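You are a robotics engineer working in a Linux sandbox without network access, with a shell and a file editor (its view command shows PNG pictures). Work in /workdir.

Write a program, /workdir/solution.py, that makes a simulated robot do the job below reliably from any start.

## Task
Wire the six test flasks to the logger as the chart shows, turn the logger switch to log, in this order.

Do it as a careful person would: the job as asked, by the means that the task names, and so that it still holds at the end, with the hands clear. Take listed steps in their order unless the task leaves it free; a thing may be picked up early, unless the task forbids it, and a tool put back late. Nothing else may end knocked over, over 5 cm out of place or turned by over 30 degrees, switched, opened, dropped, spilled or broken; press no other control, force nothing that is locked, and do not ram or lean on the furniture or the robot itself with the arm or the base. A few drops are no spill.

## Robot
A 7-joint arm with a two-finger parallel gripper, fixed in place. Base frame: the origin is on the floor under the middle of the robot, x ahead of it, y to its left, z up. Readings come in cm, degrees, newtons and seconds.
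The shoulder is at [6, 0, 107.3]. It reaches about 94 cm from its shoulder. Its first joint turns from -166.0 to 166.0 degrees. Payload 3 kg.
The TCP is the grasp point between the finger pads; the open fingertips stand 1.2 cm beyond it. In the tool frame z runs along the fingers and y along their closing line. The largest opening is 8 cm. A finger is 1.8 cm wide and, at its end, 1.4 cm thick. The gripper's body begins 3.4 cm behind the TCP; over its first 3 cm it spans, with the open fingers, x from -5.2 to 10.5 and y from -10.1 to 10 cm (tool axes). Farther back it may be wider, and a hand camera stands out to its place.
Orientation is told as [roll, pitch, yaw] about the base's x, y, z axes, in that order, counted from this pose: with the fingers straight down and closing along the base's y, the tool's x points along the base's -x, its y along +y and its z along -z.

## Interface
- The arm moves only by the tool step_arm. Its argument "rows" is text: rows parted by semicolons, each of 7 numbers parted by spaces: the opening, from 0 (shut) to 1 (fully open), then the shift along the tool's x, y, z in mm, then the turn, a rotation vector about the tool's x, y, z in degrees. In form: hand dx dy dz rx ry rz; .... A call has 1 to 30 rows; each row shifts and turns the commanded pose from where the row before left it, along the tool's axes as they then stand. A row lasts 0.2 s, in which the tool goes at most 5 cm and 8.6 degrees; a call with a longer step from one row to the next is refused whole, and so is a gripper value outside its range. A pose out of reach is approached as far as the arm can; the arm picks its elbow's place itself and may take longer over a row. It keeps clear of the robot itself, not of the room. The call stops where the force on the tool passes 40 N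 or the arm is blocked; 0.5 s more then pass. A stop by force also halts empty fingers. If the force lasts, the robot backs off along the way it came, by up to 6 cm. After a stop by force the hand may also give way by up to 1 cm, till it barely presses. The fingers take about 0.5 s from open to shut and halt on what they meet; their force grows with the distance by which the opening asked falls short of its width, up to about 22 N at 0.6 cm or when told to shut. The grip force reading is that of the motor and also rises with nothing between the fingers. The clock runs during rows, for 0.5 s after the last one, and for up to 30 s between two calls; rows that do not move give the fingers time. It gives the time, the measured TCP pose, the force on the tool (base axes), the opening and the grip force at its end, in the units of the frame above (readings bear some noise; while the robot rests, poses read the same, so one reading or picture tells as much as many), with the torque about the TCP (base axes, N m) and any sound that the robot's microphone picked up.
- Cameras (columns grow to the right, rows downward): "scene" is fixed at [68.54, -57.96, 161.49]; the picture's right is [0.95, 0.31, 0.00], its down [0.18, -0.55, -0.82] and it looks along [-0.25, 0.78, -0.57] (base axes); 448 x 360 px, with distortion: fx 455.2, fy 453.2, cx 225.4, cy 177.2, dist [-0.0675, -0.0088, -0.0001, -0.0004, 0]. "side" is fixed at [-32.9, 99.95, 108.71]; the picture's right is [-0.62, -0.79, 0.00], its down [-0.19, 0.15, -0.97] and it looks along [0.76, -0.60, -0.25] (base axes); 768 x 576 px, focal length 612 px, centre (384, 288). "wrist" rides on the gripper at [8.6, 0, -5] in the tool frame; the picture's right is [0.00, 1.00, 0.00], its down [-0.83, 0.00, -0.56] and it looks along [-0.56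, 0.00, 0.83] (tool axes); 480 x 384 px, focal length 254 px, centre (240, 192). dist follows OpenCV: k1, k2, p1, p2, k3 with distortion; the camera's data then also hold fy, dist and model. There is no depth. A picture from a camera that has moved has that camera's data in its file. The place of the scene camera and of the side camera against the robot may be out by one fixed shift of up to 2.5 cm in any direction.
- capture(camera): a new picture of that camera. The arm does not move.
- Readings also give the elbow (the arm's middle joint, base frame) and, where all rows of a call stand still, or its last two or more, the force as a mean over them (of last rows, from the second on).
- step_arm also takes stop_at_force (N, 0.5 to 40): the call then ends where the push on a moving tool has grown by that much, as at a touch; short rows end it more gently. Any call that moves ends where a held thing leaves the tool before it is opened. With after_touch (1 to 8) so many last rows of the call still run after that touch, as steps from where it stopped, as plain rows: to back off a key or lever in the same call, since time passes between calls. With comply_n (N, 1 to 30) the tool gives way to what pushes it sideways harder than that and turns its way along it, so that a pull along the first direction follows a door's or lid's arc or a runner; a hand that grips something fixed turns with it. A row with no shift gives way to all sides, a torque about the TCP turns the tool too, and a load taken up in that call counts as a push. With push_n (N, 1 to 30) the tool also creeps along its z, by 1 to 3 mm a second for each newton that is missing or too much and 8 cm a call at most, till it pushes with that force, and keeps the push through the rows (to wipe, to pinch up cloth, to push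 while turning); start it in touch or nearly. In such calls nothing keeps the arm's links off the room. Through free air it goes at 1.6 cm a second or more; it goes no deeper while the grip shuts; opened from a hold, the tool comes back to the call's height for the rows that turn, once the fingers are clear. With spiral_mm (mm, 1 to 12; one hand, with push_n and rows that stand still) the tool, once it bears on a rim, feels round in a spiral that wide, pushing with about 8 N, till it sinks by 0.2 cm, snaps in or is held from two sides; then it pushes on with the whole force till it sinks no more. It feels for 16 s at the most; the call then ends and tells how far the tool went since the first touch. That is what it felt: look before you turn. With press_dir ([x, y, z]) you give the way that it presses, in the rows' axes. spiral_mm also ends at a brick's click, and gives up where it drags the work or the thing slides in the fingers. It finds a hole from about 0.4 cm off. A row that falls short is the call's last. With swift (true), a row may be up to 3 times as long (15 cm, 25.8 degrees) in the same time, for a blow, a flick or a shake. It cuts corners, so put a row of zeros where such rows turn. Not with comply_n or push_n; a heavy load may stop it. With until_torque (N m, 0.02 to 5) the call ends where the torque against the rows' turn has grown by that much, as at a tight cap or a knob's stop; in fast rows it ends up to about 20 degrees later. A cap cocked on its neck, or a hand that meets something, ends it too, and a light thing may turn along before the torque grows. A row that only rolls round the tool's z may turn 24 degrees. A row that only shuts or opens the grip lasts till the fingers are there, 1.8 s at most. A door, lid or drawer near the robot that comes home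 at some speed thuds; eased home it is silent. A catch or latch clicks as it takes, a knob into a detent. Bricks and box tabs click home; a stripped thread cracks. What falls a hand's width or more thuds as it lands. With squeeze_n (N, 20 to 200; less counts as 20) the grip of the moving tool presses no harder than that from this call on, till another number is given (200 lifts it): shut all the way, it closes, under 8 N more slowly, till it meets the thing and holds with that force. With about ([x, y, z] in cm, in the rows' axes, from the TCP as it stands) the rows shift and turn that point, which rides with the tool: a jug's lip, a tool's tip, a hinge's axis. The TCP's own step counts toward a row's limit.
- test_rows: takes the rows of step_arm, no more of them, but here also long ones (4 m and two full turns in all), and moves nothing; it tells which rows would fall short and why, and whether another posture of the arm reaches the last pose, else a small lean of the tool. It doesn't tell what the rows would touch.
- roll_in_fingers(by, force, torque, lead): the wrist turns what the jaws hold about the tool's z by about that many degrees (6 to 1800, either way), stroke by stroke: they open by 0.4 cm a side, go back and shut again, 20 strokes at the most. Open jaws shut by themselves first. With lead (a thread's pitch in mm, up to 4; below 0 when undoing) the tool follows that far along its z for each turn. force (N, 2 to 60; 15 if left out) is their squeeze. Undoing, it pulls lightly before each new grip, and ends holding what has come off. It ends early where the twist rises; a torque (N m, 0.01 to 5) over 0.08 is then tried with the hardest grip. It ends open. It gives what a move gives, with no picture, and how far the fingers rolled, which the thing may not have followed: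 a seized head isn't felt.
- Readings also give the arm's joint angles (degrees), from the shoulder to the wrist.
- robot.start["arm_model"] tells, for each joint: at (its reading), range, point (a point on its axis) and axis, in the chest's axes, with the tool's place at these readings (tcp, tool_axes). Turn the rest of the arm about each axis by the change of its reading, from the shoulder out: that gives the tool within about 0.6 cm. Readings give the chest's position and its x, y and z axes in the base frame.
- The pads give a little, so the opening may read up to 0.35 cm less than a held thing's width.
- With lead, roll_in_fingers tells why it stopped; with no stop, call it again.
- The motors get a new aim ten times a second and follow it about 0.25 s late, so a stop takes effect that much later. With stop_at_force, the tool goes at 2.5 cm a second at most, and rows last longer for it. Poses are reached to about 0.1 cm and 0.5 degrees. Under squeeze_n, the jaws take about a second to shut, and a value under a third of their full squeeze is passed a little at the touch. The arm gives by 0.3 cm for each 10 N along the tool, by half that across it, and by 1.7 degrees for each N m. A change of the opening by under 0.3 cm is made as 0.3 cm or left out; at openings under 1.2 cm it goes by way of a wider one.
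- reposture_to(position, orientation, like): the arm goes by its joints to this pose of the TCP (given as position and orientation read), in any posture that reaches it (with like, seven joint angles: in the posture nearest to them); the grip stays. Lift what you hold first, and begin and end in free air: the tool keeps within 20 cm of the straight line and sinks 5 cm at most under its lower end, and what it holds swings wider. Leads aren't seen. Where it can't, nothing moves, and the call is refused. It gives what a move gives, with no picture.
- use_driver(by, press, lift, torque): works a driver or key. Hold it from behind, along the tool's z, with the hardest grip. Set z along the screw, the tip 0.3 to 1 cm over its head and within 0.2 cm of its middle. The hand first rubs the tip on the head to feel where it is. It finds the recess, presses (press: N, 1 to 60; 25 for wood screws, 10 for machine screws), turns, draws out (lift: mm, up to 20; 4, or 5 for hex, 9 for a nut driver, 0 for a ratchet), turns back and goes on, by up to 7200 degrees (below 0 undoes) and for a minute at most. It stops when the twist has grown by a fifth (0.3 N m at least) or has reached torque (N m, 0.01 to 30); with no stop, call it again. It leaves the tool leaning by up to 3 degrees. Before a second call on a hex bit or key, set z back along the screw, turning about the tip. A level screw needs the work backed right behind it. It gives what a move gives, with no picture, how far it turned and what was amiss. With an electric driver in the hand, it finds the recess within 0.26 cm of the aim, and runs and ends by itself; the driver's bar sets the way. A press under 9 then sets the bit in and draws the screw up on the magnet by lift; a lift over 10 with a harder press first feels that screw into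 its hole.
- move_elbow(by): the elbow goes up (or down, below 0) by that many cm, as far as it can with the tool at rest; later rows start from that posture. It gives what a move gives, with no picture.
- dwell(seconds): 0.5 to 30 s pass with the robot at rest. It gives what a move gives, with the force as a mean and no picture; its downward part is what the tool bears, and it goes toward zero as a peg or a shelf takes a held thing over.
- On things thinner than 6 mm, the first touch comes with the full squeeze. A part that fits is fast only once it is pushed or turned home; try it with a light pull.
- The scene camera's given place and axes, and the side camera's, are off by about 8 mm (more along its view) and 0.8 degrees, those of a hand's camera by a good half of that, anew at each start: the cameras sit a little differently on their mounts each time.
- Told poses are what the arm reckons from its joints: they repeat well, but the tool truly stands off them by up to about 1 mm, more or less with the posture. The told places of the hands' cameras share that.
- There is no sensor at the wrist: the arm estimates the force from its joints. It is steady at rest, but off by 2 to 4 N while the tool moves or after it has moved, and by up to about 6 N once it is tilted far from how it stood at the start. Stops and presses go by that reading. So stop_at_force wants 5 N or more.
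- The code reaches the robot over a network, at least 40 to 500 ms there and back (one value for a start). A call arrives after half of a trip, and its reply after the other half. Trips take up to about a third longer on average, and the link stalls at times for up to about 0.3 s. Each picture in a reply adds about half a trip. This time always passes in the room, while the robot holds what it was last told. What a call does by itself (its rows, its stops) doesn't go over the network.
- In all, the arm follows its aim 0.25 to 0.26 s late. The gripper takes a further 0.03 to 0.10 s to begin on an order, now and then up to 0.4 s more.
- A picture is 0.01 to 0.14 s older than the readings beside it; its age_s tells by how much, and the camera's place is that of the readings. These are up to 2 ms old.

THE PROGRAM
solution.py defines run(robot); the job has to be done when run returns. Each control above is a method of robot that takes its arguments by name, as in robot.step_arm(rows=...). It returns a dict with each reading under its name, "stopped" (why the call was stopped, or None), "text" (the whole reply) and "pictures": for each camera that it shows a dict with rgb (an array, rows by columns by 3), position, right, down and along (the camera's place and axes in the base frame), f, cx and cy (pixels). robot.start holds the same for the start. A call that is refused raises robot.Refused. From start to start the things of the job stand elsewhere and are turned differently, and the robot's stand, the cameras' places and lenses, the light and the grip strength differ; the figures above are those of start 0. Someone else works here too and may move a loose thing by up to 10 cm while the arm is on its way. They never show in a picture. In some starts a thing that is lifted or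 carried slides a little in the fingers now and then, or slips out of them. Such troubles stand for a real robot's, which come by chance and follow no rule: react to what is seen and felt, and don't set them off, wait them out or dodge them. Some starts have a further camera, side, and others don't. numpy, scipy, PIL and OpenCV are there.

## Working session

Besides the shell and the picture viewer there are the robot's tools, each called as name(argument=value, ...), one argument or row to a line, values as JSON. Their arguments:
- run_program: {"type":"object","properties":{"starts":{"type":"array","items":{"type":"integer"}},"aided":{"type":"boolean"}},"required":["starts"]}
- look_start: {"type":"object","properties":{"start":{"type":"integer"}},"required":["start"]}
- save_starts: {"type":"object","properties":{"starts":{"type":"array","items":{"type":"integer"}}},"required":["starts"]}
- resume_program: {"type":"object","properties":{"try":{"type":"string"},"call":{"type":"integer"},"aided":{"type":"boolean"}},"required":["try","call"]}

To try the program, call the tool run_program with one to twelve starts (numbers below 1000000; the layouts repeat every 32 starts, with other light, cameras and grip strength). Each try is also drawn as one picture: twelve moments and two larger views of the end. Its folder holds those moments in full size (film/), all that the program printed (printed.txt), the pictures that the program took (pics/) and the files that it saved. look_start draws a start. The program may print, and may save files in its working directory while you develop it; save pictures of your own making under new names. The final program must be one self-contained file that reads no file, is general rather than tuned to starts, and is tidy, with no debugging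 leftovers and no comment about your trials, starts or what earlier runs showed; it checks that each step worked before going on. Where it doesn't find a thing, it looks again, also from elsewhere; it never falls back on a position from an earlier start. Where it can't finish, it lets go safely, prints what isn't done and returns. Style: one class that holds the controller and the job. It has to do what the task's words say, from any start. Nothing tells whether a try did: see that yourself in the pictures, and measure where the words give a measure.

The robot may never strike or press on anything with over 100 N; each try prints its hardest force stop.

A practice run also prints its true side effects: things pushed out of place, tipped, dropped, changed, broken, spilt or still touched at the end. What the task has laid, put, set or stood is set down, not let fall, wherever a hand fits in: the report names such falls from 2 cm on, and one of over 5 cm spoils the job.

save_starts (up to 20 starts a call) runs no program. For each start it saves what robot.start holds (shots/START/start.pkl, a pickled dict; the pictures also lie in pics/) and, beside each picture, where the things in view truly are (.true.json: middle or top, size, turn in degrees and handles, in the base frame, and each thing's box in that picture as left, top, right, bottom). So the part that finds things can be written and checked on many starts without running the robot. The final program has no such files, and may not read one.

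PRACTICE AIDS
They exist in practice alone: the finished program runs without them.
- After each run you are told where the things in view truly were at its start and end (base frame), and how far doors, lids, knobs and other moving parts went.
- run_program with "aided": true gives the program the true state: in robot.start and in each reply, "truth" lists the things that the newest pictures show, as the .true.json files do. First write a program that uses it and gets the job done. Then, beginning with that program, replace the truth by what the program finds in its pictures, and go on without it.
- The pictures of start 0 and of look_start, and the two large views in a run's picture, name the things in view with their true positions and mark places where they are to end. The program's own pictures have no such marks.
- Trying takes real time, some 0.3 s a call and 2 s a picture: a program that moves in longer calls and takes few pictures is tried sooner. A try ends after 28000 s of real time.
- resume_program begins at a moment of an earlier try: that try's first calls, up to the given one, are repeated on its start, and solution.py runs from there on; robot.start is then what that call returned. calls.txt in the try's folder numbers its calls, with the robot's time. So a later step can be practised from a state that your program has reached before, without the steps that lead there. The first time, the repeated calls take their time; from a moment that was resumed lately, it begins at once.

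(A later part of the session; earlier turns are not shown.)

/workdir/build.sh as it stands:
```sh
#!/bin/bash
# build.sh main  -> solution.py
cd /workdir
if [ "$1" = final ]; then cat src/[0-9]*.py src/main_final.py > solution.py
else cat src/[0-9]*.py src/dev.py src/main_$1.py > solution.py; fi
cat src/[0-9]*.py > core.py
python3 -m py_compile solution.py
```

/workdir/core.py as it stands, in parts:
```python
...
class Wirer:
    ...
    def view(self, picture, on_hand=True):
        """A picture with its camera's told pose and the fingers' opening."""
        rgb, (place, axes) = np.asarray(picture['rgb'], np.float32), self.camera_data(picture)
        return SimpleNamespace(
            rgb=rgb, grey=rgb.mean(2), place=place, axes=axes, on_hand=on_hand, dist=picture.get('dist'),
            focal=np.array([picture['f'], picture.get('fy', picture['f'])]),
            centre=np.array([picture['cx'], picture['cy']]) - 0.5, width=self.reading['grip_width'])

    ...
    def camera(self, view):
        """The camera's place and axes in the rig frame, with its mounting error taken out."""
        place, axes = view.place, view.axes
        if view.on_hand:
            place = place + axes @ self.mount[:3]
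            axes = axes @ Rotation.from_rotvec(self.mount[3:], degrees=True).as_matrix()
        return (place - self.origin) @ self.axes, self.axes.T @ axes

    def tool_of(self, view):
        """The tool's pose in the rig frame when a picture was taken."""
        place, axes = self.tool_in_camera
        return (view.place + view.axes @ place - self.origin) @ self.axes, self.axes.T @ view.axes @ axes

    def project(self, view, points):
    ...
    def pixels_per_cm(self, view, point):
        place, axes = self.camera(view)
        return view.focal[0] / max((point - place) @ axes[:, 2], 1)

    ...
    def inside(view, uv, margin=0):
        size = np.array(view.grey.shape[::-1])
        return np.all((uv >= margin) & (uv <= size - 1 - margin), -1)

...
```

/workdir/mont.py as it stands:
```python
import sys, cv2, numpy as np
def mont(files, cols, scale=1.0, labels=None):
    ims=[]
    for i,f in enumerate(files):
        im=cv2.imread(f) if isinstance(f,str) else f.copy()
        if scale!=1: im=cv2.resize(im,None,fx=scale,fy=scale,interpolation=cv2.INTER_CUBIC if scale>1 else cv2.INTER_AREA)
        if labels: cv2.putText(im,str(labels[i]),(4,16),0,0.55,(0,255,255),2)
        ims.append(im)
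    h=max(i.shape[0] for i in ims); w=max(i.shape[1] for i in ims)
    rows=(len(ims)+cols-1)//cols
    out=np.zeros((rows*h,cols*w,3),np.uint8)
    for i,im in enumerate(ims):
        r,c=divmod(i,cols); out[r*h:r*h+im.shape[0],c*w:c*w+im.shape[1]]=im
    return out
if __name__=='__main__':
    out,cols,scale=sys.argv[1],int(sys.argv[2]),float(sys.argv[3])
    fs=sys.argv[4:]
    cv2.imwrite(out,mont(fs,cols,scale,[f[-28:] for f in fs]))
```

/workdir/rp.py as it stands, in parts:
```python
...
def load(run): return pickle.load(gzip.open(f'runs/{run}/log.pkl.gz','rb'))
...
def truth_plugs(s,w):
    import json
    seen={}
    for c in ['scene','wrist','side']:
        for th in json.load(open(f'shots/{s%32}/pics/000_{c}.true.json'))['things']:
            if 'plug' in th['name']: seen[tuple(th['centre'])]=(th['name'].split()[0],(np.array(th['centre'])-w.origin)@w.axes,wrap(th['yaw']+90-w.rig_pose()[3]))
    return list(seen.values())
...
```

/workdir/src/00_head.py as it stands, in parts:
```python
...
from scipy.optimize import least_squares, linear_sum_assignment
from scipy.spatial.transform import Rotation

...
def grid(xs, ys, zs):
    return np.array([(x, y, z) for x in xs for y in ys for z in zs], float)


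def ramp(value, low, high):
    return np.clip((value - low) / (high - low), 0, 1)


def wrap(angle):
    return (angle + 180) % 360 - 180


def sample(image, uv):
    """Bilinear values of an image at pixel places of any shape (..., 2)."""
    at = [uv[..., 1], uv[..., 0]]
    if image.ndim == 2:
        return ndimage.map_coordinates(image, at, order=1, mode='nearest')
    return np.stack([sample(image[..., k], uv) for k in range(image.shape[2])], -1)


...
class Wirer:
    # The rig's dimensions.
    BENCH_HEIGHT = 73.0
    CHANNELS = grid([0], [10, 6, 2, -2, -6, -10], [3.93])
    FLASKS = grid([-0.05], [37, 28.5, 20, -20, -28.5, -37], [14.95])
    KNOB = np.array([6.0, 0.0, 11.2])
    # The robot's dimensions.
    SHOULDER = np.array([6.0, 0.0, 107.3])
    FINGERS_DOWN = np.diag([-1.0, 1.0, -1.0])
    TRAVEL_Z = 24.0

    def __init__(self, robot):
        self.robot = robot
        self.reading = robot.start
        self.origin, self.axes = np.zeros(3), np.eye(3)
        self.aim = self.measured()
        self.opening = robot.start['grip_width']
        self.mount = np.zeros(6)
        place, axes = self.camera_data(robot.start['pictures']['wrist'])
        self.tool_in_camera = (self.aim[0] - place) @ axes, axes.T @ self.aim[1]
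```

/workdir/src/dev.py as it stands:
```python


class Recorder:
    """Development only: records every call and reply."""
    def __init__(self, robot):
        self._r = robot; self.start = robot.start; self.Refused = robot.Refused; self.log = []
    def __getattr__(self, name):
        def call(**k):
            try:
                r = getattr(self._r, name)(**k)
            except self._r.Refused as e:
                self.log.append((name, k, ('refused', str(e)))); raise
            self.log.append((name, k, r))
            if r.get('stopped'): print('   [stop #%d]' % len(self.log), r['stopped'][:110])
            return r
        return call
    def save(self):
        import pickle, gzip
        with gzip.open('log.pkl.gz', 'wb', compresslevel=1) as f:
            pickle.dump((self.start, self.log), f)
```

View /workdir/v/a.png

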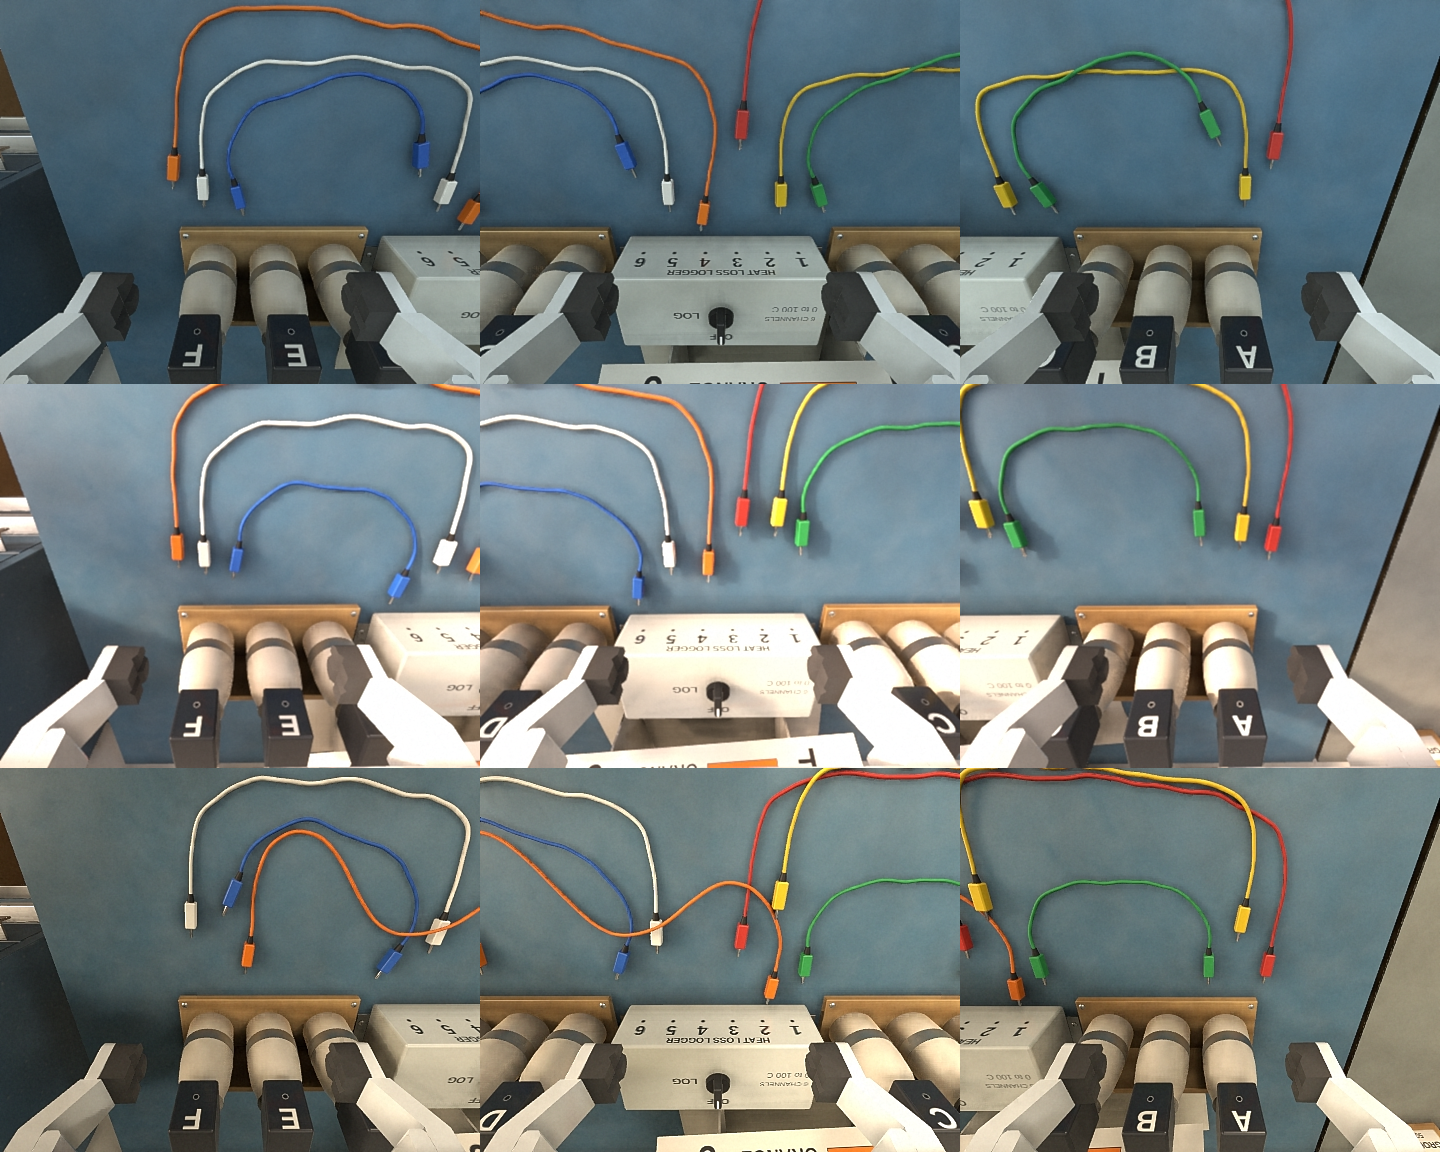

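```bash
cd /workdir && cat > src/40_plugs.py <<'E'

    # ---------------------------------------------------------------- seeing plugs and cables

    def learn_bench(self, view):
        """Takes the bench's colour, against which all other colours are judged."""
        uv = self.project(view, grid(np.arange(-22, -2, 0.5), np.arange(-25, 25, 0.5), [0]))
        self.bench = np.median(sample(view.rgb, uv[self.inside(view, uv)]), 0)

    def paint(self, view):
        """Adds maps to a view: how surely a pixel has each lead's colour, and how surely it is black."""
        def chroma(rgb):
            red, green, blue = np.moveaxis(rgb / rgb.sum(-1, keepdims=True), -1, 0)
            return (red - blue) / 2 ** 0.5 + 1j * (2 * green - red - blue) / 6 ** 0.5

        relative = cv2.GaussianBlur(((view.rgb + 2) / (self.bench + 2)).astype(np.float32), (0, 0), 0.6)
        seen, level = chroma(relative), relative.mean(2)
        tints = {name: chroma(np.array(rgb)) for name, rgb in self.COLOURS.items()}
        white = tints.pop('white')
        likeness = {name: np.exp(-(np.angle(seen / tint) / 0.14) ** 2 / 2) + 1e-6
                    + 0.02 * ramp(np.abs(np.angle(seen / tint)), 0.7, 0.4) for name, tint in tints.items()}
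        total = sum(likeness.values()) + 1e-3
        view.colour = {name: likeness[name] / total * ramp(np.abs(seen / tint), 0.4, 0.7) * ramp(level, 0.25, 0.45)
                       for name, tint in tints.items()}
        vivid = sum(view.colour.values())
        pale = ramp(np.abs(seen - white), 0.075, 0.045) * ramp(level, 0.7, 1.0)
        fringe = cv2.dilate(vivid, np.ones((3, 3))) * ramp(relative[..., 2], 1.15, 0.95)
        view.colour['white'] = pale * np.clip(1 - 1.5 * fringe, 0, 1)
        view.black = ramp(level, 0.75, 0.5) * ramp(np.abs(seen - white), 0.13, 0.08)
        return view

    def outline(self, view, centres, axes):
        """Pixel places, outward normals and weights along the outlines of plug bodies in several poses."""
        half = self.PLUG - self.PLUG_ROUNDING
        signs = np.array([np.roll([0, first, second], k) for k, count in enumerate((7, 3, 3))
                          for first in (-1, 1) for second in (-1, 1) for _ in range(count)])
        spread = np.concatenate([np.tile(np.linspace(-1, 1, 2 * count + 1)[1::2], 4) for count in (7, 3, 3)])
        ways = 1 - np.abs(signs)
        points = centres[:, None] + np.einsum('nij,kj->nki', axes, (signs + ways * spread[:, None]) * half)
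        uv = self.project(view, points)
        along = self.project(view, points + 0.1 * np.einsum('nij,kj->nki', axes, ways)) - uv
        length = np.linalg.norm(along, axis=2) + 1e-9
        normals = along[..., ::-1] * [1, -1] / length[..., None]
        normals *= np.sign(((uv - self.project(view, centres)[:, None]) * normals).sum(2, keepdims=True))
        eye = np.einsum('ni,nij->nj', self.camera(view)[0] - centres, axes)
        on_outline = (signs * eye[:, None] > half).sum(2) == 1
        uv = uv + normals * self.PLUG_ROUNDING * self.pixels_per_cm(view, centres[0])
        return uv, normals, on_outline * length * self.inside(view, uv, 1)

    def plug_scores(self, view, colour, poses, reach):
        """How well plugs in these poses (x, y, z, yaw, pitch, roll) fit the edges of a colour."""
        uv, normals, weights = self.outline(view, poses[:, :3], self.plug_axes(poses))
        found = view.colour[colour]
        contrast = sum(sample(found, uv - k * reach * normals) - sample(found, uv + k * reach * normals)
                       for k in (0.4, 1))
        return (contrast * weights).sum(1) / (2 * weights.sum(1) + 1e-9)

    @staticmethod
    def plug_axes(poses):
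        return Rotation.from_euler('ZYX', poses[..., 3:] * [1, -1, 1], degrees=True).as_matrix()

    def fit_plug(self, view, colour, pose, spread):
        """The plug pose near a given one that fits best, and its score; spread is how far to search."""
        random, scale = np.random.default_rng(0), self.pixels_per_cm(view, pose[:3])
        poses = np.array([pose], float)
        for shrink in (1, 0.5, 0.25, 0.12, 0.06, 0.03):
            tried = poses[random.integers(len(poses), size=260)]
            poses = np.vstack([poses, tried + random.uniform(-1, 1, tried.shape) * spread * shrink])
            scores = self.plug_scores(view, colour, poses, max(0.45 * shrink * scale, 1.8))
            poses = poses[np.argsort(-scores)[:6]]
        return poses[0], scores.max()

    def loose_plugs(self, view, colour):
        """The plugs of one colour that lie on the bench in a picture."""
        xs, ys = np.arange(self.EDGE - 1, -0.9, 0.2), np.arange(-52, 52, 0.2)
        cells = grid(xs, ys, [self.PLUG[2]]).reshape(len(xs), len(ys), 3)
        uv = self.project(view, cells)
        usable = self.inside(view, uv, 2) & ~self.hidden(view, cells)
        blobs = cv2.GaussianBlur(sample(view.colour[colour], uv) * usable, (0, 0), 3.2)
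        peaks = (blobs > 0.3) & (blobs >= cv2.dilate(blobs, np.ones((11, 11))))
        plugs = []
        for centre in cells[peaks][np.argsort(-blobs[peaks])[:6]]:
            pose, score = self.fit_plug(view, colour, np.r_[centre, 0, 0, 0], np.array([0.8, 0.8, 0, 90, 0, 0]))
            way = self.plug_axes(pose)[:, 0]
            tails = []
            for sense in (1, -1):
                relief = self.project(view, pose[:3] - sense * np.outer([2.0, 2.2, 2.4], way))
                cable = self.project(view, pose[:3] - sense * np.outer([3.1, 3.4, 3.7], way) - [0, 0, 0.1])
                tails.append(sample(view.black, relief).mean() + sample(view.colour[colour], cable).mean())
            pose[3] = wrap(pose[3] + 180 * np.argmax(tails))
            plugs.append(SimpleNamespace(colour=colour, centre=pose[:3], yaw=pose[3], score=score, tail=max(tails), head=min(tails)))
        return plugs

    def hidden(self, view, points):
        """Which points lie behind the fingers in a wrist picture."""
        if not view.on_hand:
            return np.zeros(points.shape[:-1], bool)
        (place, axes), eye = self.tool_of(view), self.camera(view)[0]
        eye, local = (eye - place) @ axes, (points - place) @ axes
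        reach = (eye[0] - 1.0) / np.maximum(eye[0] - local[..., 0], 1e-3)
        _, aside, along = np.moveaxis(eye + (local - eye) * reach[..., None], -1, 0)
        flare = np.maximum(-along, 0) * 0.9
        return (reach < 1) & (along < 1.7) & (np.abs(np.abs(aside) - view.width / 2 - 0.55 - flare / 2) < 1.1 + flare / 2)
E
python3 - <<'E'
import re
p='/workdir/src/00_head.py'; s=open(p).read()
s=s.replace("""    # The robot's dimensions.""","""    EDGE = -26.0
    # Half the size of a plug's body, and the leads' colours as multiples of the bench's.
    PLUG = np.array([1.5, 0.65, 0.65])
    PLUG_ROUNDING = 0.15
    COLOURS = {'red': (4.0, 1, 0.76), 'orange': (2.46, 1, 0.34), 'yellow': (1.5, 1, 0.23),
               'green': (0.52, 1, 0.46), 'blue': (0.74, 1, 1.62), 'white': (1.32, 1, 0.83)}
    # The robot's dimensions.""")
open(p,'w').write(s)
E
./build.sh survey
cat >> rp.py <<'E'
PAL={'red':(0,0,255),'orange':(0,140,255),'yellow':(0,255,255),'green':(0,200,0),'blue':(255,60,0),'white':(255,255,255)}
def painted(v):
    im=np.full(v.rgb.shape,70.)*(1-v.black[...,None])
    for c,m in v.colour.items(): im=im*(1-m[...,None])+m[...,None]*np.array(PAL[c])
    return np.clip(im,0,255).astype(np.uint8)
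def draw_plug(im,w,v,pose,col=(255,0,255),k=1):
    pose=np.array(pose,float)[None]; A=w.plug_axes(pose)
    uv,n,wt=w.outline(v,pose[:,:3],A)
    for p,q in zip(uv[0],wt[0]):
        if q>0: cv2.circle(im,tuple(np.rint(((p+.5)*k-.5)*16).astype(int)),8 if k<2 else 16,col,-1,cv2.LINE_AA,4)
    a,b=w.project(v,pose[0,:3]+np.outer([1.5,3],A[0,:,0]))
    cv2.line(im,tuple(np.rint(((a+.5)*k-.5)*16).astype(int)),tuple(np.rint(((b+.5)*k-.5)*16).astype(int)),col,1,cv2.LINE_AA,4)
E
cat > t8.py <<'E'
from rp import *
import time
D=pickle.load(open('D.pkl','rb'))
ims=[]
for s,(w,vs) in D.items():
    w.learn_bench(vs[2]); T=truth_plugs(s,w); out=[]
    t0=time.time()
    for v in (vs[3],vs[2],vs[1]):
        w.paint(v); im=painted(v)
        for c in w.COLOURS:
            for p in w.loose_plugs(v,c):
                e=[(np.linalg.norm((t[1]-p.centre)[:2]),wrap(t[2]-p.yaw)) for t in T if t[0]==c]
                e=min(e) if e else (-1,0)
                if p.score>.45: draw_plug(im,w,v,np.r_[p.centre,p.yaw,0,0])
                if p.score<.72 or e[0]>.3 or abs(e[1])>5 or p.tail-p.head<.6:
                    if p.score>.4 or 0<e[0]<1: out.append('%s(%.0f,%.0f) s%.2f t%.1f h%.1f e%.2f %.0f'%(c[:2],*p.centre[:2],p.score,p.tail,p.head,*e))
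        if s in (2,22,29): ims.append(im)
    print(s,round(time.time()-t0,1),' | '.join(out))
cv2.imwrite('v/a.png',mont(ims,3,1.0))
E
python3 t8.py
```

```text
0 2.7 or(-4,-3) s0.59 t1.0 h0.0 e-1.00 0 | or(-11,-41) s0.62 t1.5 h0.0 e-1.00 0 | or(-27,-28) s0.43 t0.0 h0.0 e-1.00 0 | or(-27,-27) s0.44 t0.0 h0.0 e-1.00 0 | wh(-18,-7) s0.45 t0.0 h0.0 e10.58 -17 | re(-16,2) s0.68 t1.5 h0.0 e0.20 1 | or(-4,-2) s0.60 t1.6 h0.0 e-1.00 0 | ye(-7,8) s0.69 t1.6 h0.0 e0.20 1 | re(-13,42) s0.71 t1.4 h0.0 e0.25 0 | ye(-7,8) s0.69 t1.5 h0.0 e0.52 -2 | ye(-8,39) s0.70 t1.6 h0.0 e0.17 0 | gr(-7,13) s0.84 t2.0 h0.0 e0.37 -2
2 1.9 or(-5,-5) s0.59 t1.4 h0.0 e-1.00 0 | or(0,-44) s0.54 t1.2 h0.2 e-1.00 0 | wh(-12,-9) s0.55 t1.4 h0.0 e0.24 2 | wh(-17,-39) s0.63 t1.5 h0.0 e0.16 -3 | wh(-27,-13) s0.41 t1.0 h0.0 e15.67 -78 | wh(-19,-8) s0.42 t1.0 h0.0 e7.13 -10 | wh(-28,-38) s0.48 t0.0 h0.0 e11.16 -65 | re(-15,2) s0.66 t1.6 h0.0 e0.18 0 | or(-5,-5) s0.62 t1.2 h0.0 e-1.00 0 | ye(-10,7) s0.68 t1.7 h0.0 e0.16 1 | ye(-28,15) s0.57 t0.1 h0.0 e19.08 -101 | wh(-27,-13) s0.50 t1.0 h0.0 e15.88 -88 | re(-13,41) s0.71 t1.3 h0.0 e0.20 1 | ye(-10,8) s0.64 t1.8 h0.0 e0.13 1 | ye(-17,38) s0.61 t1.5 h0.0 e0.07 1 | ye(-27,15) s0.41 t0.8 h0.5 e18.95 -105
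6 2.3 or(-6,-42) s0.63 t1.6 h0.0 e-1.00 0 | or(-11,-3) s0.65 t0.4 h0.0 e-1.00 0 | bl(-27,-19) s0.47 t0.2 h0.0 e12.56 91 | wh(-10,-8) s0.68 t1.6 h0.0 e0.18 1 | wh(-28,-35) s0.64 t0.1 h0.0 e12.66 60 | re(-13,4) s0.70 t1.6 h0.0 e0.03 -0 | or(-11,-3) s0.61 t1.7 h0.0 e-1.00 0 | ye(-13,7) s0.64 t1.7 h0.0 e0.05 0 | bl(-27,-18) s0.45 t0.0 h0.0 e12.93 89 | wh(-27,-22) s0.68 t0.8 h0.0 e19.75 -85 | ye(-13,8) s0.66 t1.2 h0.1 e0.18 -4 | ye(-10,38) s0.70 t1.8 h0.0 e0.05 1
9 1.9 or(-9,-43) s0.58 t1.4 h0.0 e-1.00 0 | wh(-10,-7) s0.66 t1.9 h0.0 e0.19 1 | wh(-11,-38) s0.69 t2.0 h0.0 e0.12 -2 | wh(-19,-7) s0.62 t1.0 h0.0 e8.80 -13 | re(-14,2) s0.68 t1.7 h0.0 e0.15 0 | or(-19,-5) s0.54 t1.4 h0.0 e-1.00 0 | ye(-12,7) s0.66 t1.7 h0.0 e0.14 1 | re(-17,42) s0.66 t1.5 h0.0 e0.11 -0 | ye(-12,7) s0.64 t1.6 h0.1 e0.13 -1 | ye(-13,38) s0.67 t1.6 h0.0 e0.15 2 | ye(-27,30) s0.64 t0.9 h0.0 e16.61 -88
12 2.2 or(-10,-43) s0.59 t1.4 h0.0 e-1.00 0 | or(-10,-3) s0.67 t0.0 h0.0 e-1.00 0 | or(-27,-37) s0.53 t0.0 h0.0 e-1.00 0 | wh(-10,-7) s0.51 t2.0 h0.0 e0.19 -4 | wh(-11,-39) s0.71 t1.8 h0.0 e0.22 -2 | re(-11,4) s0.69 t1.6 h0.0 e0.09 -0 | or(-10,-3) s0.59 t1.4 h0.0 e-1.00 0 | ye(-17,9) s0.62 t1.8 h0.0 e0.18 -1 | wh(-10,-8) s0.71 t2.0 h0.0 e0.25 -3 | re(-14,43) s0.69 t1.4 h0.0 e0.10 -1 | re(-10,4) s0.77 t0.0 h0.0 e0.48 -2 | ye(-17,9) s0.71 t1.5 h0.0 e0.45 -2 | ye(-10,39) s0.71 t1.5 h0.0 e0.16 -0 | ye(-28,31) s0.70 t0.0 h0.0 e19.85 56
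13 1.6 or(-3,-6) s0.54 t1.4 h0.0 e-1.00 0 | or(-17,-43) s0.56 t1.6 h0.0 e-1.00 0 | wh(-12,-38) s0.71 t2.0 h0.0 e0.13 -3 | or(-3,-7) s0.56 t1.4 h0.0 e-1.00 0 | ye(-25,-0) s0.68 t0.1 h0.0 e0.16 1 | wh(-15,-7) s0.64 t1.7 h0.0 e0.20 -3 | re(-7,42) s0.71 t1.7 h0.0 e0.11 -1 | ye(-14,29) s0.67 t1.5 h0.0 e0.13 0
16 2.0 or(-5,-3) s0.61 t1.3 h0.0 e-1.00 0 | or(-7,-42) s0.61 t1.4 h0.0 e-1.00 0 | bl(-16,-15) s0.69 t1.5 h0.0 e0.23 -0 | wh(-8,-7) s0.72 t2.0 h0.0 e0.09 -2 | or(-5,-2) s0.59 t1.4 h0.0 e-1.00 0 | ye(-8,16) s0.68 t1.5 h0.0 e0.13 -0 | re(-10,4) s0.74 t1.0 h0.0 e0.36 1 | re(-14,43) s0.71 t1.0 h0.0 e0.10 -1 | ye(-8,16) s0.71 t1.6 h0.0 e0.23 -2 | gr(-6,9) s0.86 t1.6 h0.0 e0.34 0
18 2.0 or(-9,-42) s0.59 t1.3 h0.0 e-1.00 0 | wh(-10,-7) s0.46 t1.7 h0.0 e0.09 0 | wh(-12,-38) s0.53 t1.4 h0.0 e0.25 -3 | wh(-14,-6) s0.68 t1.0 h0.3 e4.17 177 | wh(-16,-38) s0.41 t1.3 h0.0 e4.35 179 | re(-12,3) s0.67 t1.6 h0.0 e0.22 1 | or(-10,-3) s0.56 t1.3 h0.0 e-1.00 0 | ye(-18,-1) s0.49 t1.2 h0.0 e0.47 -1 | bl(-7,-11) s0.81 t1.5 h0.0 e0.31 0 | wh(-10,-7) s0.59 t0.3 h0.0 e0.22 -7 | wh(-27,-21) s0.55 t0.0 h0.0 e21.65 -95 | re(-17,42) s0.70 t1.5 h0.0 e0.25 0 | ye(-13,30) s0.63 t1.4 h0.0 e0.34 -1 | ye(-28,27) s0.56 t0.0 h0.0 e15.43 -76 | gr(-3,3) s0.73 t1.9 h0.0 e0.49 -0 | gr(-9,25) s0.86 t1.1 h0.0 e0.35 -1
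22 2.0 or(-11,-41) s0.63 t1.4 h0.1 e-1.00 0 | ye(-9,-1) s0.42 t0.0 h0.0 e10.66 1 | wh(-10,-6) s0.43 t1.8 h0.0 e0.13 1 | re(-15,3) s0.64 t1.6 h0.0 e0.04 -0 | or(-9,-1) s0.51 t1.1 h0.0 e-1.00 0 | ye(-15,7) s0.55 t1.3 h0.0 e0.09 -1 | wh(-10,-6) s0.65 t1.7 h0.0 e0.08 -1 | re(-12,42) s0.71 t1.6 h0.0 e0.15 0 | ye(-15,8) s0.71 t1.8 h0.0 e0.12 0 | ye(-13,38) s0.71 t1.9 h0.1 e0.09 1 | ye(-27,35) s0.48 t0.0 h0.0 e14.56 -68
23 1.9 or(-12,-43) s0.62 t1.6 h0.0 e-1.00 0 | wh(-27,-25) s0.67 t1.0 h1.0 e19.54 -98 | wh(-27,-32) s0.67 t1.0 h0.0 e15.30 68 | wh(-15,-7) s0.67 t0.3 h0.1 e5.28 176 | wh(-28,-20) s0.72 t0.0 h0.0 e21.89 7 | or(-12,-4) s0.60 t1.6 h0.0 e-1.00 0 | ye(-14,7) s0.62 t1.7 h0.0 e0.05 -2 | wh(-28,-20) s0.84 t1.0 h0.0 e21.33 1 | wh(-26,-17) s0.45 t1.0 h1.0 e18.72 103 | re(-9,42) s0.71 t1.7 h0.0 e0.13 -1 | ye(-14,7) s0.66 t1.6 h0.0 e0.25 -1 | ye(-12,38) s0.72 t1.7 h0.0 e0.14 0
29 2.0 or(-8,-32) s0.63 t1.5 h0.4 e-1.00 0 | wh(-12,-8) s0.71 t1.8 h0.0 e0.12 -3 | or(-3,7) s0.65 t1.5 h0.0 e-1.00 0 | ye(-16,7) s0.67 t1.6 h0.0 e0.04 2 | ye(-28,10) s0.43 t0.0 h0.0 e12.33 41 | bl(-7,-13) s0.75 t1.4 h0.0 e0.31 2 | wh(-11,-8) s0.70 t0.9 h0.0 e0.10 -4 | re(-7,42) s0.70 t1.7 h0.0 e0.18 0 | re(-11,3) s0.76 t0.8 h0.0 e0.46 1 | or(-3,8) s0.59 t1.3 h0.3 e-1.00 0 | ye(-16,8) s0.68 t1.7 h0.0 e0.32 1 | gr(-7,12) s0.85 t1.9 h0.0 e0.37 -1
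30 1.9 or(-13,-41) s0.55 t1.4 h0.2 e-1.00 0 | bl(-15,-12) s0.59 t1.8 h0.2 e0.06 3 | re(-15,4) s0.68 t1.5 h0.0 e0.03 1 | or(-13,-1) s0.51 t1.5 h0.0 e-1.00 0 | ye(-13,7) s0.58 t0.9 h0.0 e0.18 1 | ye(-27,22) s0.65 t0.0 h0.0 e20.55 -91 | re(-15,43) s0.65 t1.2 h0.0 e0.05 0 | ye(-13,7) s0.64 t1.5 h0.0 e0.14 -1 | ye(-27,22) s0.47 t0.0 h0.0 e20.46 84
```

View /workdir/v/a.png

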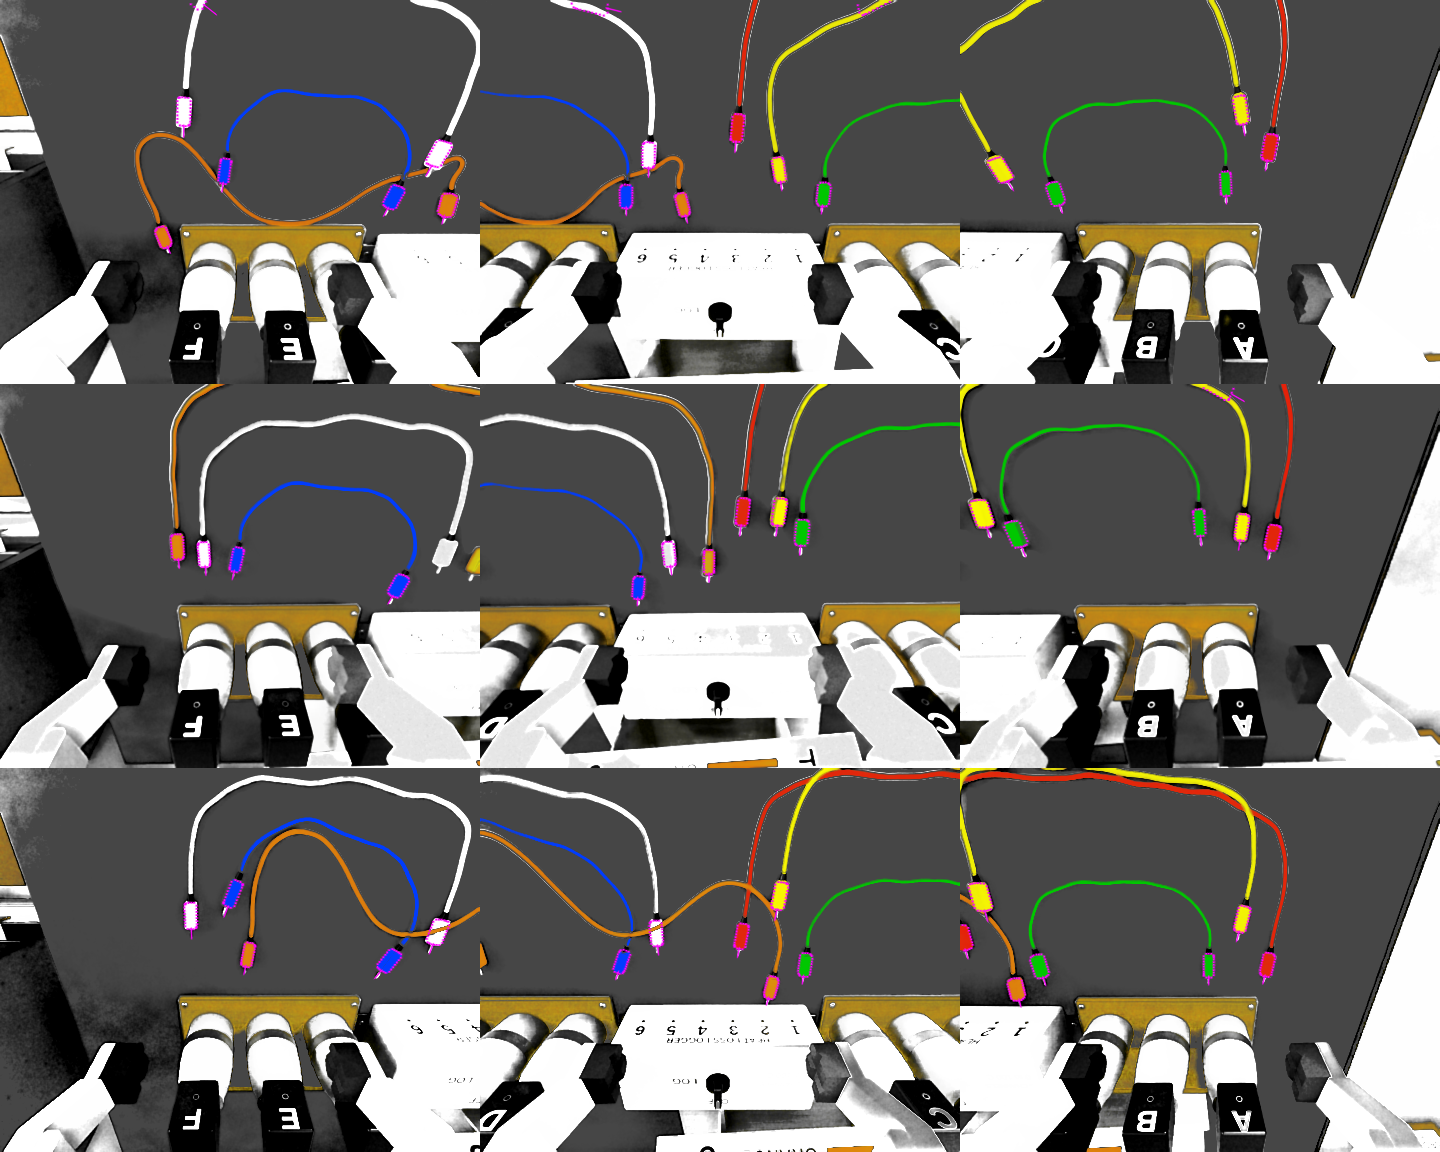

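```bash
cd /workdir && cat > t9.py <<'E'
from rp import *
D=pickle.load(open('D.pkl','rb'))
np.set_printoptions(precision=2,suppress=True,linewidth=200)
for s,(w,vs) in D.items():
    w.learn_bench(vs[2]); v=w.paint(vs[2]); out=[]
    for c in w.COLOURS:
        p=max([p for p in w.loose_plugs(v,c) if p.tail>1],key=lambda p:p.score,default=None)
        if p is None: out.append('-'); continue
        A=w.plug_axes(np.r_[p.centre,p.yaw,0,0])
        rgb=np.median(sample(v.rgb,w.project(v,p.centre+grid([-.8,0,.8],[-.2,0,.2],[.65])@A.T)),0)
        out.append(' '.join('%.2f'%x+('*' if y>245 else '') for x,y in zip((rgb+2)/(w.bench+2),rgb)))
    print(s,w.bench.round(),' | '.join(out))
E
python3 t9.py
```

```text
0 [ 67.  94. 110.] 2.34 0.61 0.47 | 2.78 1.10 0.33 | 2.61 1.65 0.35 | 0.67 1.31 0.61 | 0.71 0.92 1.47 | 2.81 2.10 1.74
2 [78. 92. 95.] 2.24 0.57 0.42 | 2.56 1.02 0.27 | 2.59 1.69 0.33 | 0.67 1.31 0.60 | 0.57 0.76 1.26 | 2.74 2.12 1.76
6 [ 75.  93. 103.] 2.20 0.53 0.40 | 2.71 1.08 0.32 | 2.66 1.71 0.37 | 0.67 1.30 0.60 | 0.83 0.98 1.51 | 2.72 2.06 1.71
9 [ 73.  94. 105.] 2.31 0.58 0.44 | 2.84 1.17 0.39 | 2.62 1.67 0.36 | 0.74 1.36 0.64 | 0.69 0.90 1.42 | 2.76 2.09 1.72
12 [ 87. 102. 106.] 2.46 0.56 0.41 | 2.89* 1.20 0.34 | 2.27 1.47 0.37 | 0.74 1.44 0.65 | 0.65 0.93 1.52 | 2.89* 2.28 1.92
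13 [ 80. 103. 122.] 2.26 0.58 0.44 | 2.57 1.02 0.30 | - | 0.71 1.36 0.63 | 0.66 0.85 1.35 | 2.76 2.10 1.72
16 [57. 76. 83.] 2.05 0.53 0.40 | 2.60 1.00 0.32 | 2.93 1.87 0.42 | 0.76 1.40 0.68 | 0.67 0.88 1.44 | 2.83 2.12 1.78
18 [ 76.  98. 110.] 2.33 0.58 0.44 | 2.83 1.12 0.33 | 2.80 1.79 0.41 | 0.69 1.30 0.61 | 0.63 0.85 1.36 | -
22 [125. 150. 162.] 2.02* 0.54 0.41 | 2.02* 1.10 0.36 | 2.02* 1.67* 0.37 | 0.70 1.35 0.63 | 0.62 0.84 1.34 | 2.02* 1.69* 1.56*
23 [ 78. 102. 113.] 2.27 0.57 0.43 | 2.77 1.11 0.33 | 2.69 1.73 0.40 | 0.68 1.33 0.61 | 0.69 0.91 1.46 | 2.79 2.10 1.73
29 [102. 121. 121.] 2.24 0.58 0.44 | 2.46* 1.11 0.33 | 2.47* 1.76 0.39 | 0.73 1.40 0.67 | 0.62 0.84 1.36 | -
30 [ 85. 105. 112.] 2.37 0.62 0.47 | 2.76 1.12 0.32 | - | 0.69 1.38 0.64 | 0.61 0.85 1.40 | 2.68 2.03 1.68
```

```bash
cd /workdir && python3 - <<'E'
p='/workdir/src/00_head.py'; s=open(p).read()
a=s.index("    COLOURS ="); b=s.index("    # The robot's dim")
s=s[:a]+"""    COLOURS = {'red': (2.28, 0.57, 0.43), 'orange': (2.72, 1.09, 0.33), 'yellow': (2.67, 1.72, 0.38),
               'green': (0.70, 1.35, 0.63), 'blue': (0.66, 0.88, 1.42), 'white': (2.77, 2.10, 1.73)}
    BLACK = (0.46, 0.36, 0.31)
"""+s[b:]
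s=s.replace("from scipy.spatial.transform","from scipy.spatial import cKDTree\nfrom scipy.spatial.transform")
open(p,'w').write(s)
p='/workdir/src/40_plugs.py'; s=open(p).read()
a=s.index("    def paint("); b=s.index("    def outline(")
s=s[:a]+'''    def paint(self, view):
        """Adds maps to a view: how much of each pixel has each lead's colour, and how much is black.
        A pixel is taken for a blend of one colour with the bench's, in more or less light."""
        def features(rgb, oddness):
            log = np.log(rgb + 8)
            return np.c_[log - 0.8 * log.mean(1, keepdims=True), oddness]

        tints = np.array([*self.COLOURS.values(), self.BLACK])
        kind, share, light = grid(range(len(tints)), np.linspace(0, 1, 11), np.linspace(-1.1, 0.5, 17)).T
        plain, tinted = (np.minimum((self.bench + 2) * tint * np.exp(light)[:, None] - 2, 255)
                         for tint in (1, tints[kind.astype(int)]))
        blends = plain + (tinted - plain) * share[:, None]
        pixels = cv2.GaussianBlur(view.rgb, (0, 0), 0.5).reshape(-1, 3)
        nearest = cKDTree(features(blends, 0.07 * light)).query(features(pixels, 0 * pixels[:, 0]))[1]
        kind, share = (values[nearest].reshape(view.grey.shape) for values in (kind, share))
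        *maps, view.black = (np.float32(ramp(share, 0.2, 0.8) * (kind == k)) for k in range(len(tints)))
        view.colour = dict(zip(self.COLOURS, maps))
        vivid = cv2.dilate(sum(maps) - view.colour['white'], np.ones((5, 5)))
        view.colour['white'] *= 1 - vivid * ramp(view.rgb[..., 2] / self.bench[2], 1.35, 1.15)
        return view

'''+s[b:]
open(p,'w').write(s)
E
./build.sh survey; sed -i 's/p.score<.72 or e\[0\]>.3 or abs(e\[1\])>5 or p.tail-p.head<.6/p.score<.6 or e[0]>.35 or abs(e[1])>5 or p.tail-p.head<.6/' t8.py; python3 t8.py
```

```text
0 2.0 or(-4,-3) s0.77 t0.5 h0.0 e-1.00 0 | ye(-7,8) s0.73 t1.4 h0.0 e0.55 0 | gr(-7,13) s0.74 t1.7 h0.1 e0.36 -1
2 2.3 wh(-21,-7) s0.63 t0.7 h0.0 e9.43 -11 | wh(-27,-12) s0.49 t0.8 h0.0 e15.48 -77 | ye(-27,15) s0.41 t0.9 h0.7 e18.90 -105
6 2.7 bl(-27,-19) s0.43 t0.0 h0.0 e12.47 90 | ye(-13,7) s0.69 t0.7 h0.1 e0.08 -3 | bl(-28,-18) s0.44 t0.0 h0.0 e13.07 89 | re(-28,40) s0.45 t0.4 h0.0 e18.08 -74 | ye(-13,8) s0.71 t0.9 h0.4 e0.20 -4
9 2.3 wh(-10,-7) s0.54 t1.9 h0.0 e0.22 -1 | ye(-28,29) s0.76 t0.7 h0.0 e17.95 -5
12 2.5 or(-10,-3) s0.75 t0.4 h0.2 e-1.00 0 | or(-27,-37) s0.67 t0.1 h0.0 e-1.00 0 | re(-10,4) s0.84 t0.0 h0.0 e0.49 -1 | ye(-17,9) s0.72 t1.6 h0.1 e0.49 -1 | ye(-28,31) s0.80 t0.0 h0.0 e19.78 64
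13 2.1 wh(-15,-6) s0.77 t0.5 h0.1 e0.38 -3 | ye(-25,-0) s0.66 t0.4 h0.0 e0.19 -1
16 2.4 wh(-8,-7) s0.47 t2.0 h0.0 e0.08 -2 | re(-27,6) s0.62 t0.1 h0.0 e18.19 68 | re(-10,4) s0.80 t1.0 h0.0 e0.37 1
18 2.4 or(-27,-33) s0.67 t0.0 h0.0 e-1.00 0 | wh(-14,-6) s0.61 t1.2 h0.0 e4.26 179 | ye(-17,-1) s0.59 t1.3 h0.0 e0.14 2 | ye(-13,30) s0.68 t1.4 h0.0 e0.36 -1 | ye(-28,27) s0.57 t0.1 h0.0 e15.60 106 | gr(-3,3) s0.73 t1.7 h0.3 e0.49 -2
22 2.9 or(-11,-41) s0.74 t1.1 h0.7 e-1.00 0 | or(-9,-1) s0.65 t0.3 h0.1 e-1.00 0 | or(-28,-36) s0.58 t0.0 h0.0 e-1.00 0 | wh(-19,-6) s0.45 t0.0 h0.0 e9.63 -11 | or(-9,-1) s0.65 t0.4 h0.0 e-1.00 0 | ye(-15,7) s0.47 t0.3 h0.3 e0.08 -8 | ye(-15,8) s0.58 t1.4 h0.0 e0.33 1 | ye(-13,39) s0.50 t0.6 h0.1 e0.36 4
23 3.0 wh(-10,-7) s0.46 t0.1 h0.0 e0.62 -0 | wh(-27,-25) s0.73 t1.0 h0.9 e19.51 -97 | ye(-28,30) s0.79 t0.1 h0.0 e17.38 -131
29 2.4 ye(-16,7) s0.49 t0.7 h0.0 e0.41 -1 | re(-11,3) s0.85 t0.8 h0.0 e0.46 -0 | ye(-16,8) s0.57 t1.5 h0.0 e0.45 2 | ye(-14,38) s0.52 t0.7 h0.0 e0.32 -4 | gr(-7,12) s0.79 t1.6 h0.0 e0.36 -1
30 2.3 ye(-13,7) s0.60 t0.3 h0.0 e0.15 -1 | wh(-3,1) s0.80 t2.0 h1.6 e0.21 0 | ye(-11,38) s0.66 t0.7 h0.3 e0.13 4 | ye(-27,22) s0.50 t0.0 h0.0 e20.55 85 | wh(-3,-0) s0.70 t1.8 h0.8 e0.81 7
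```

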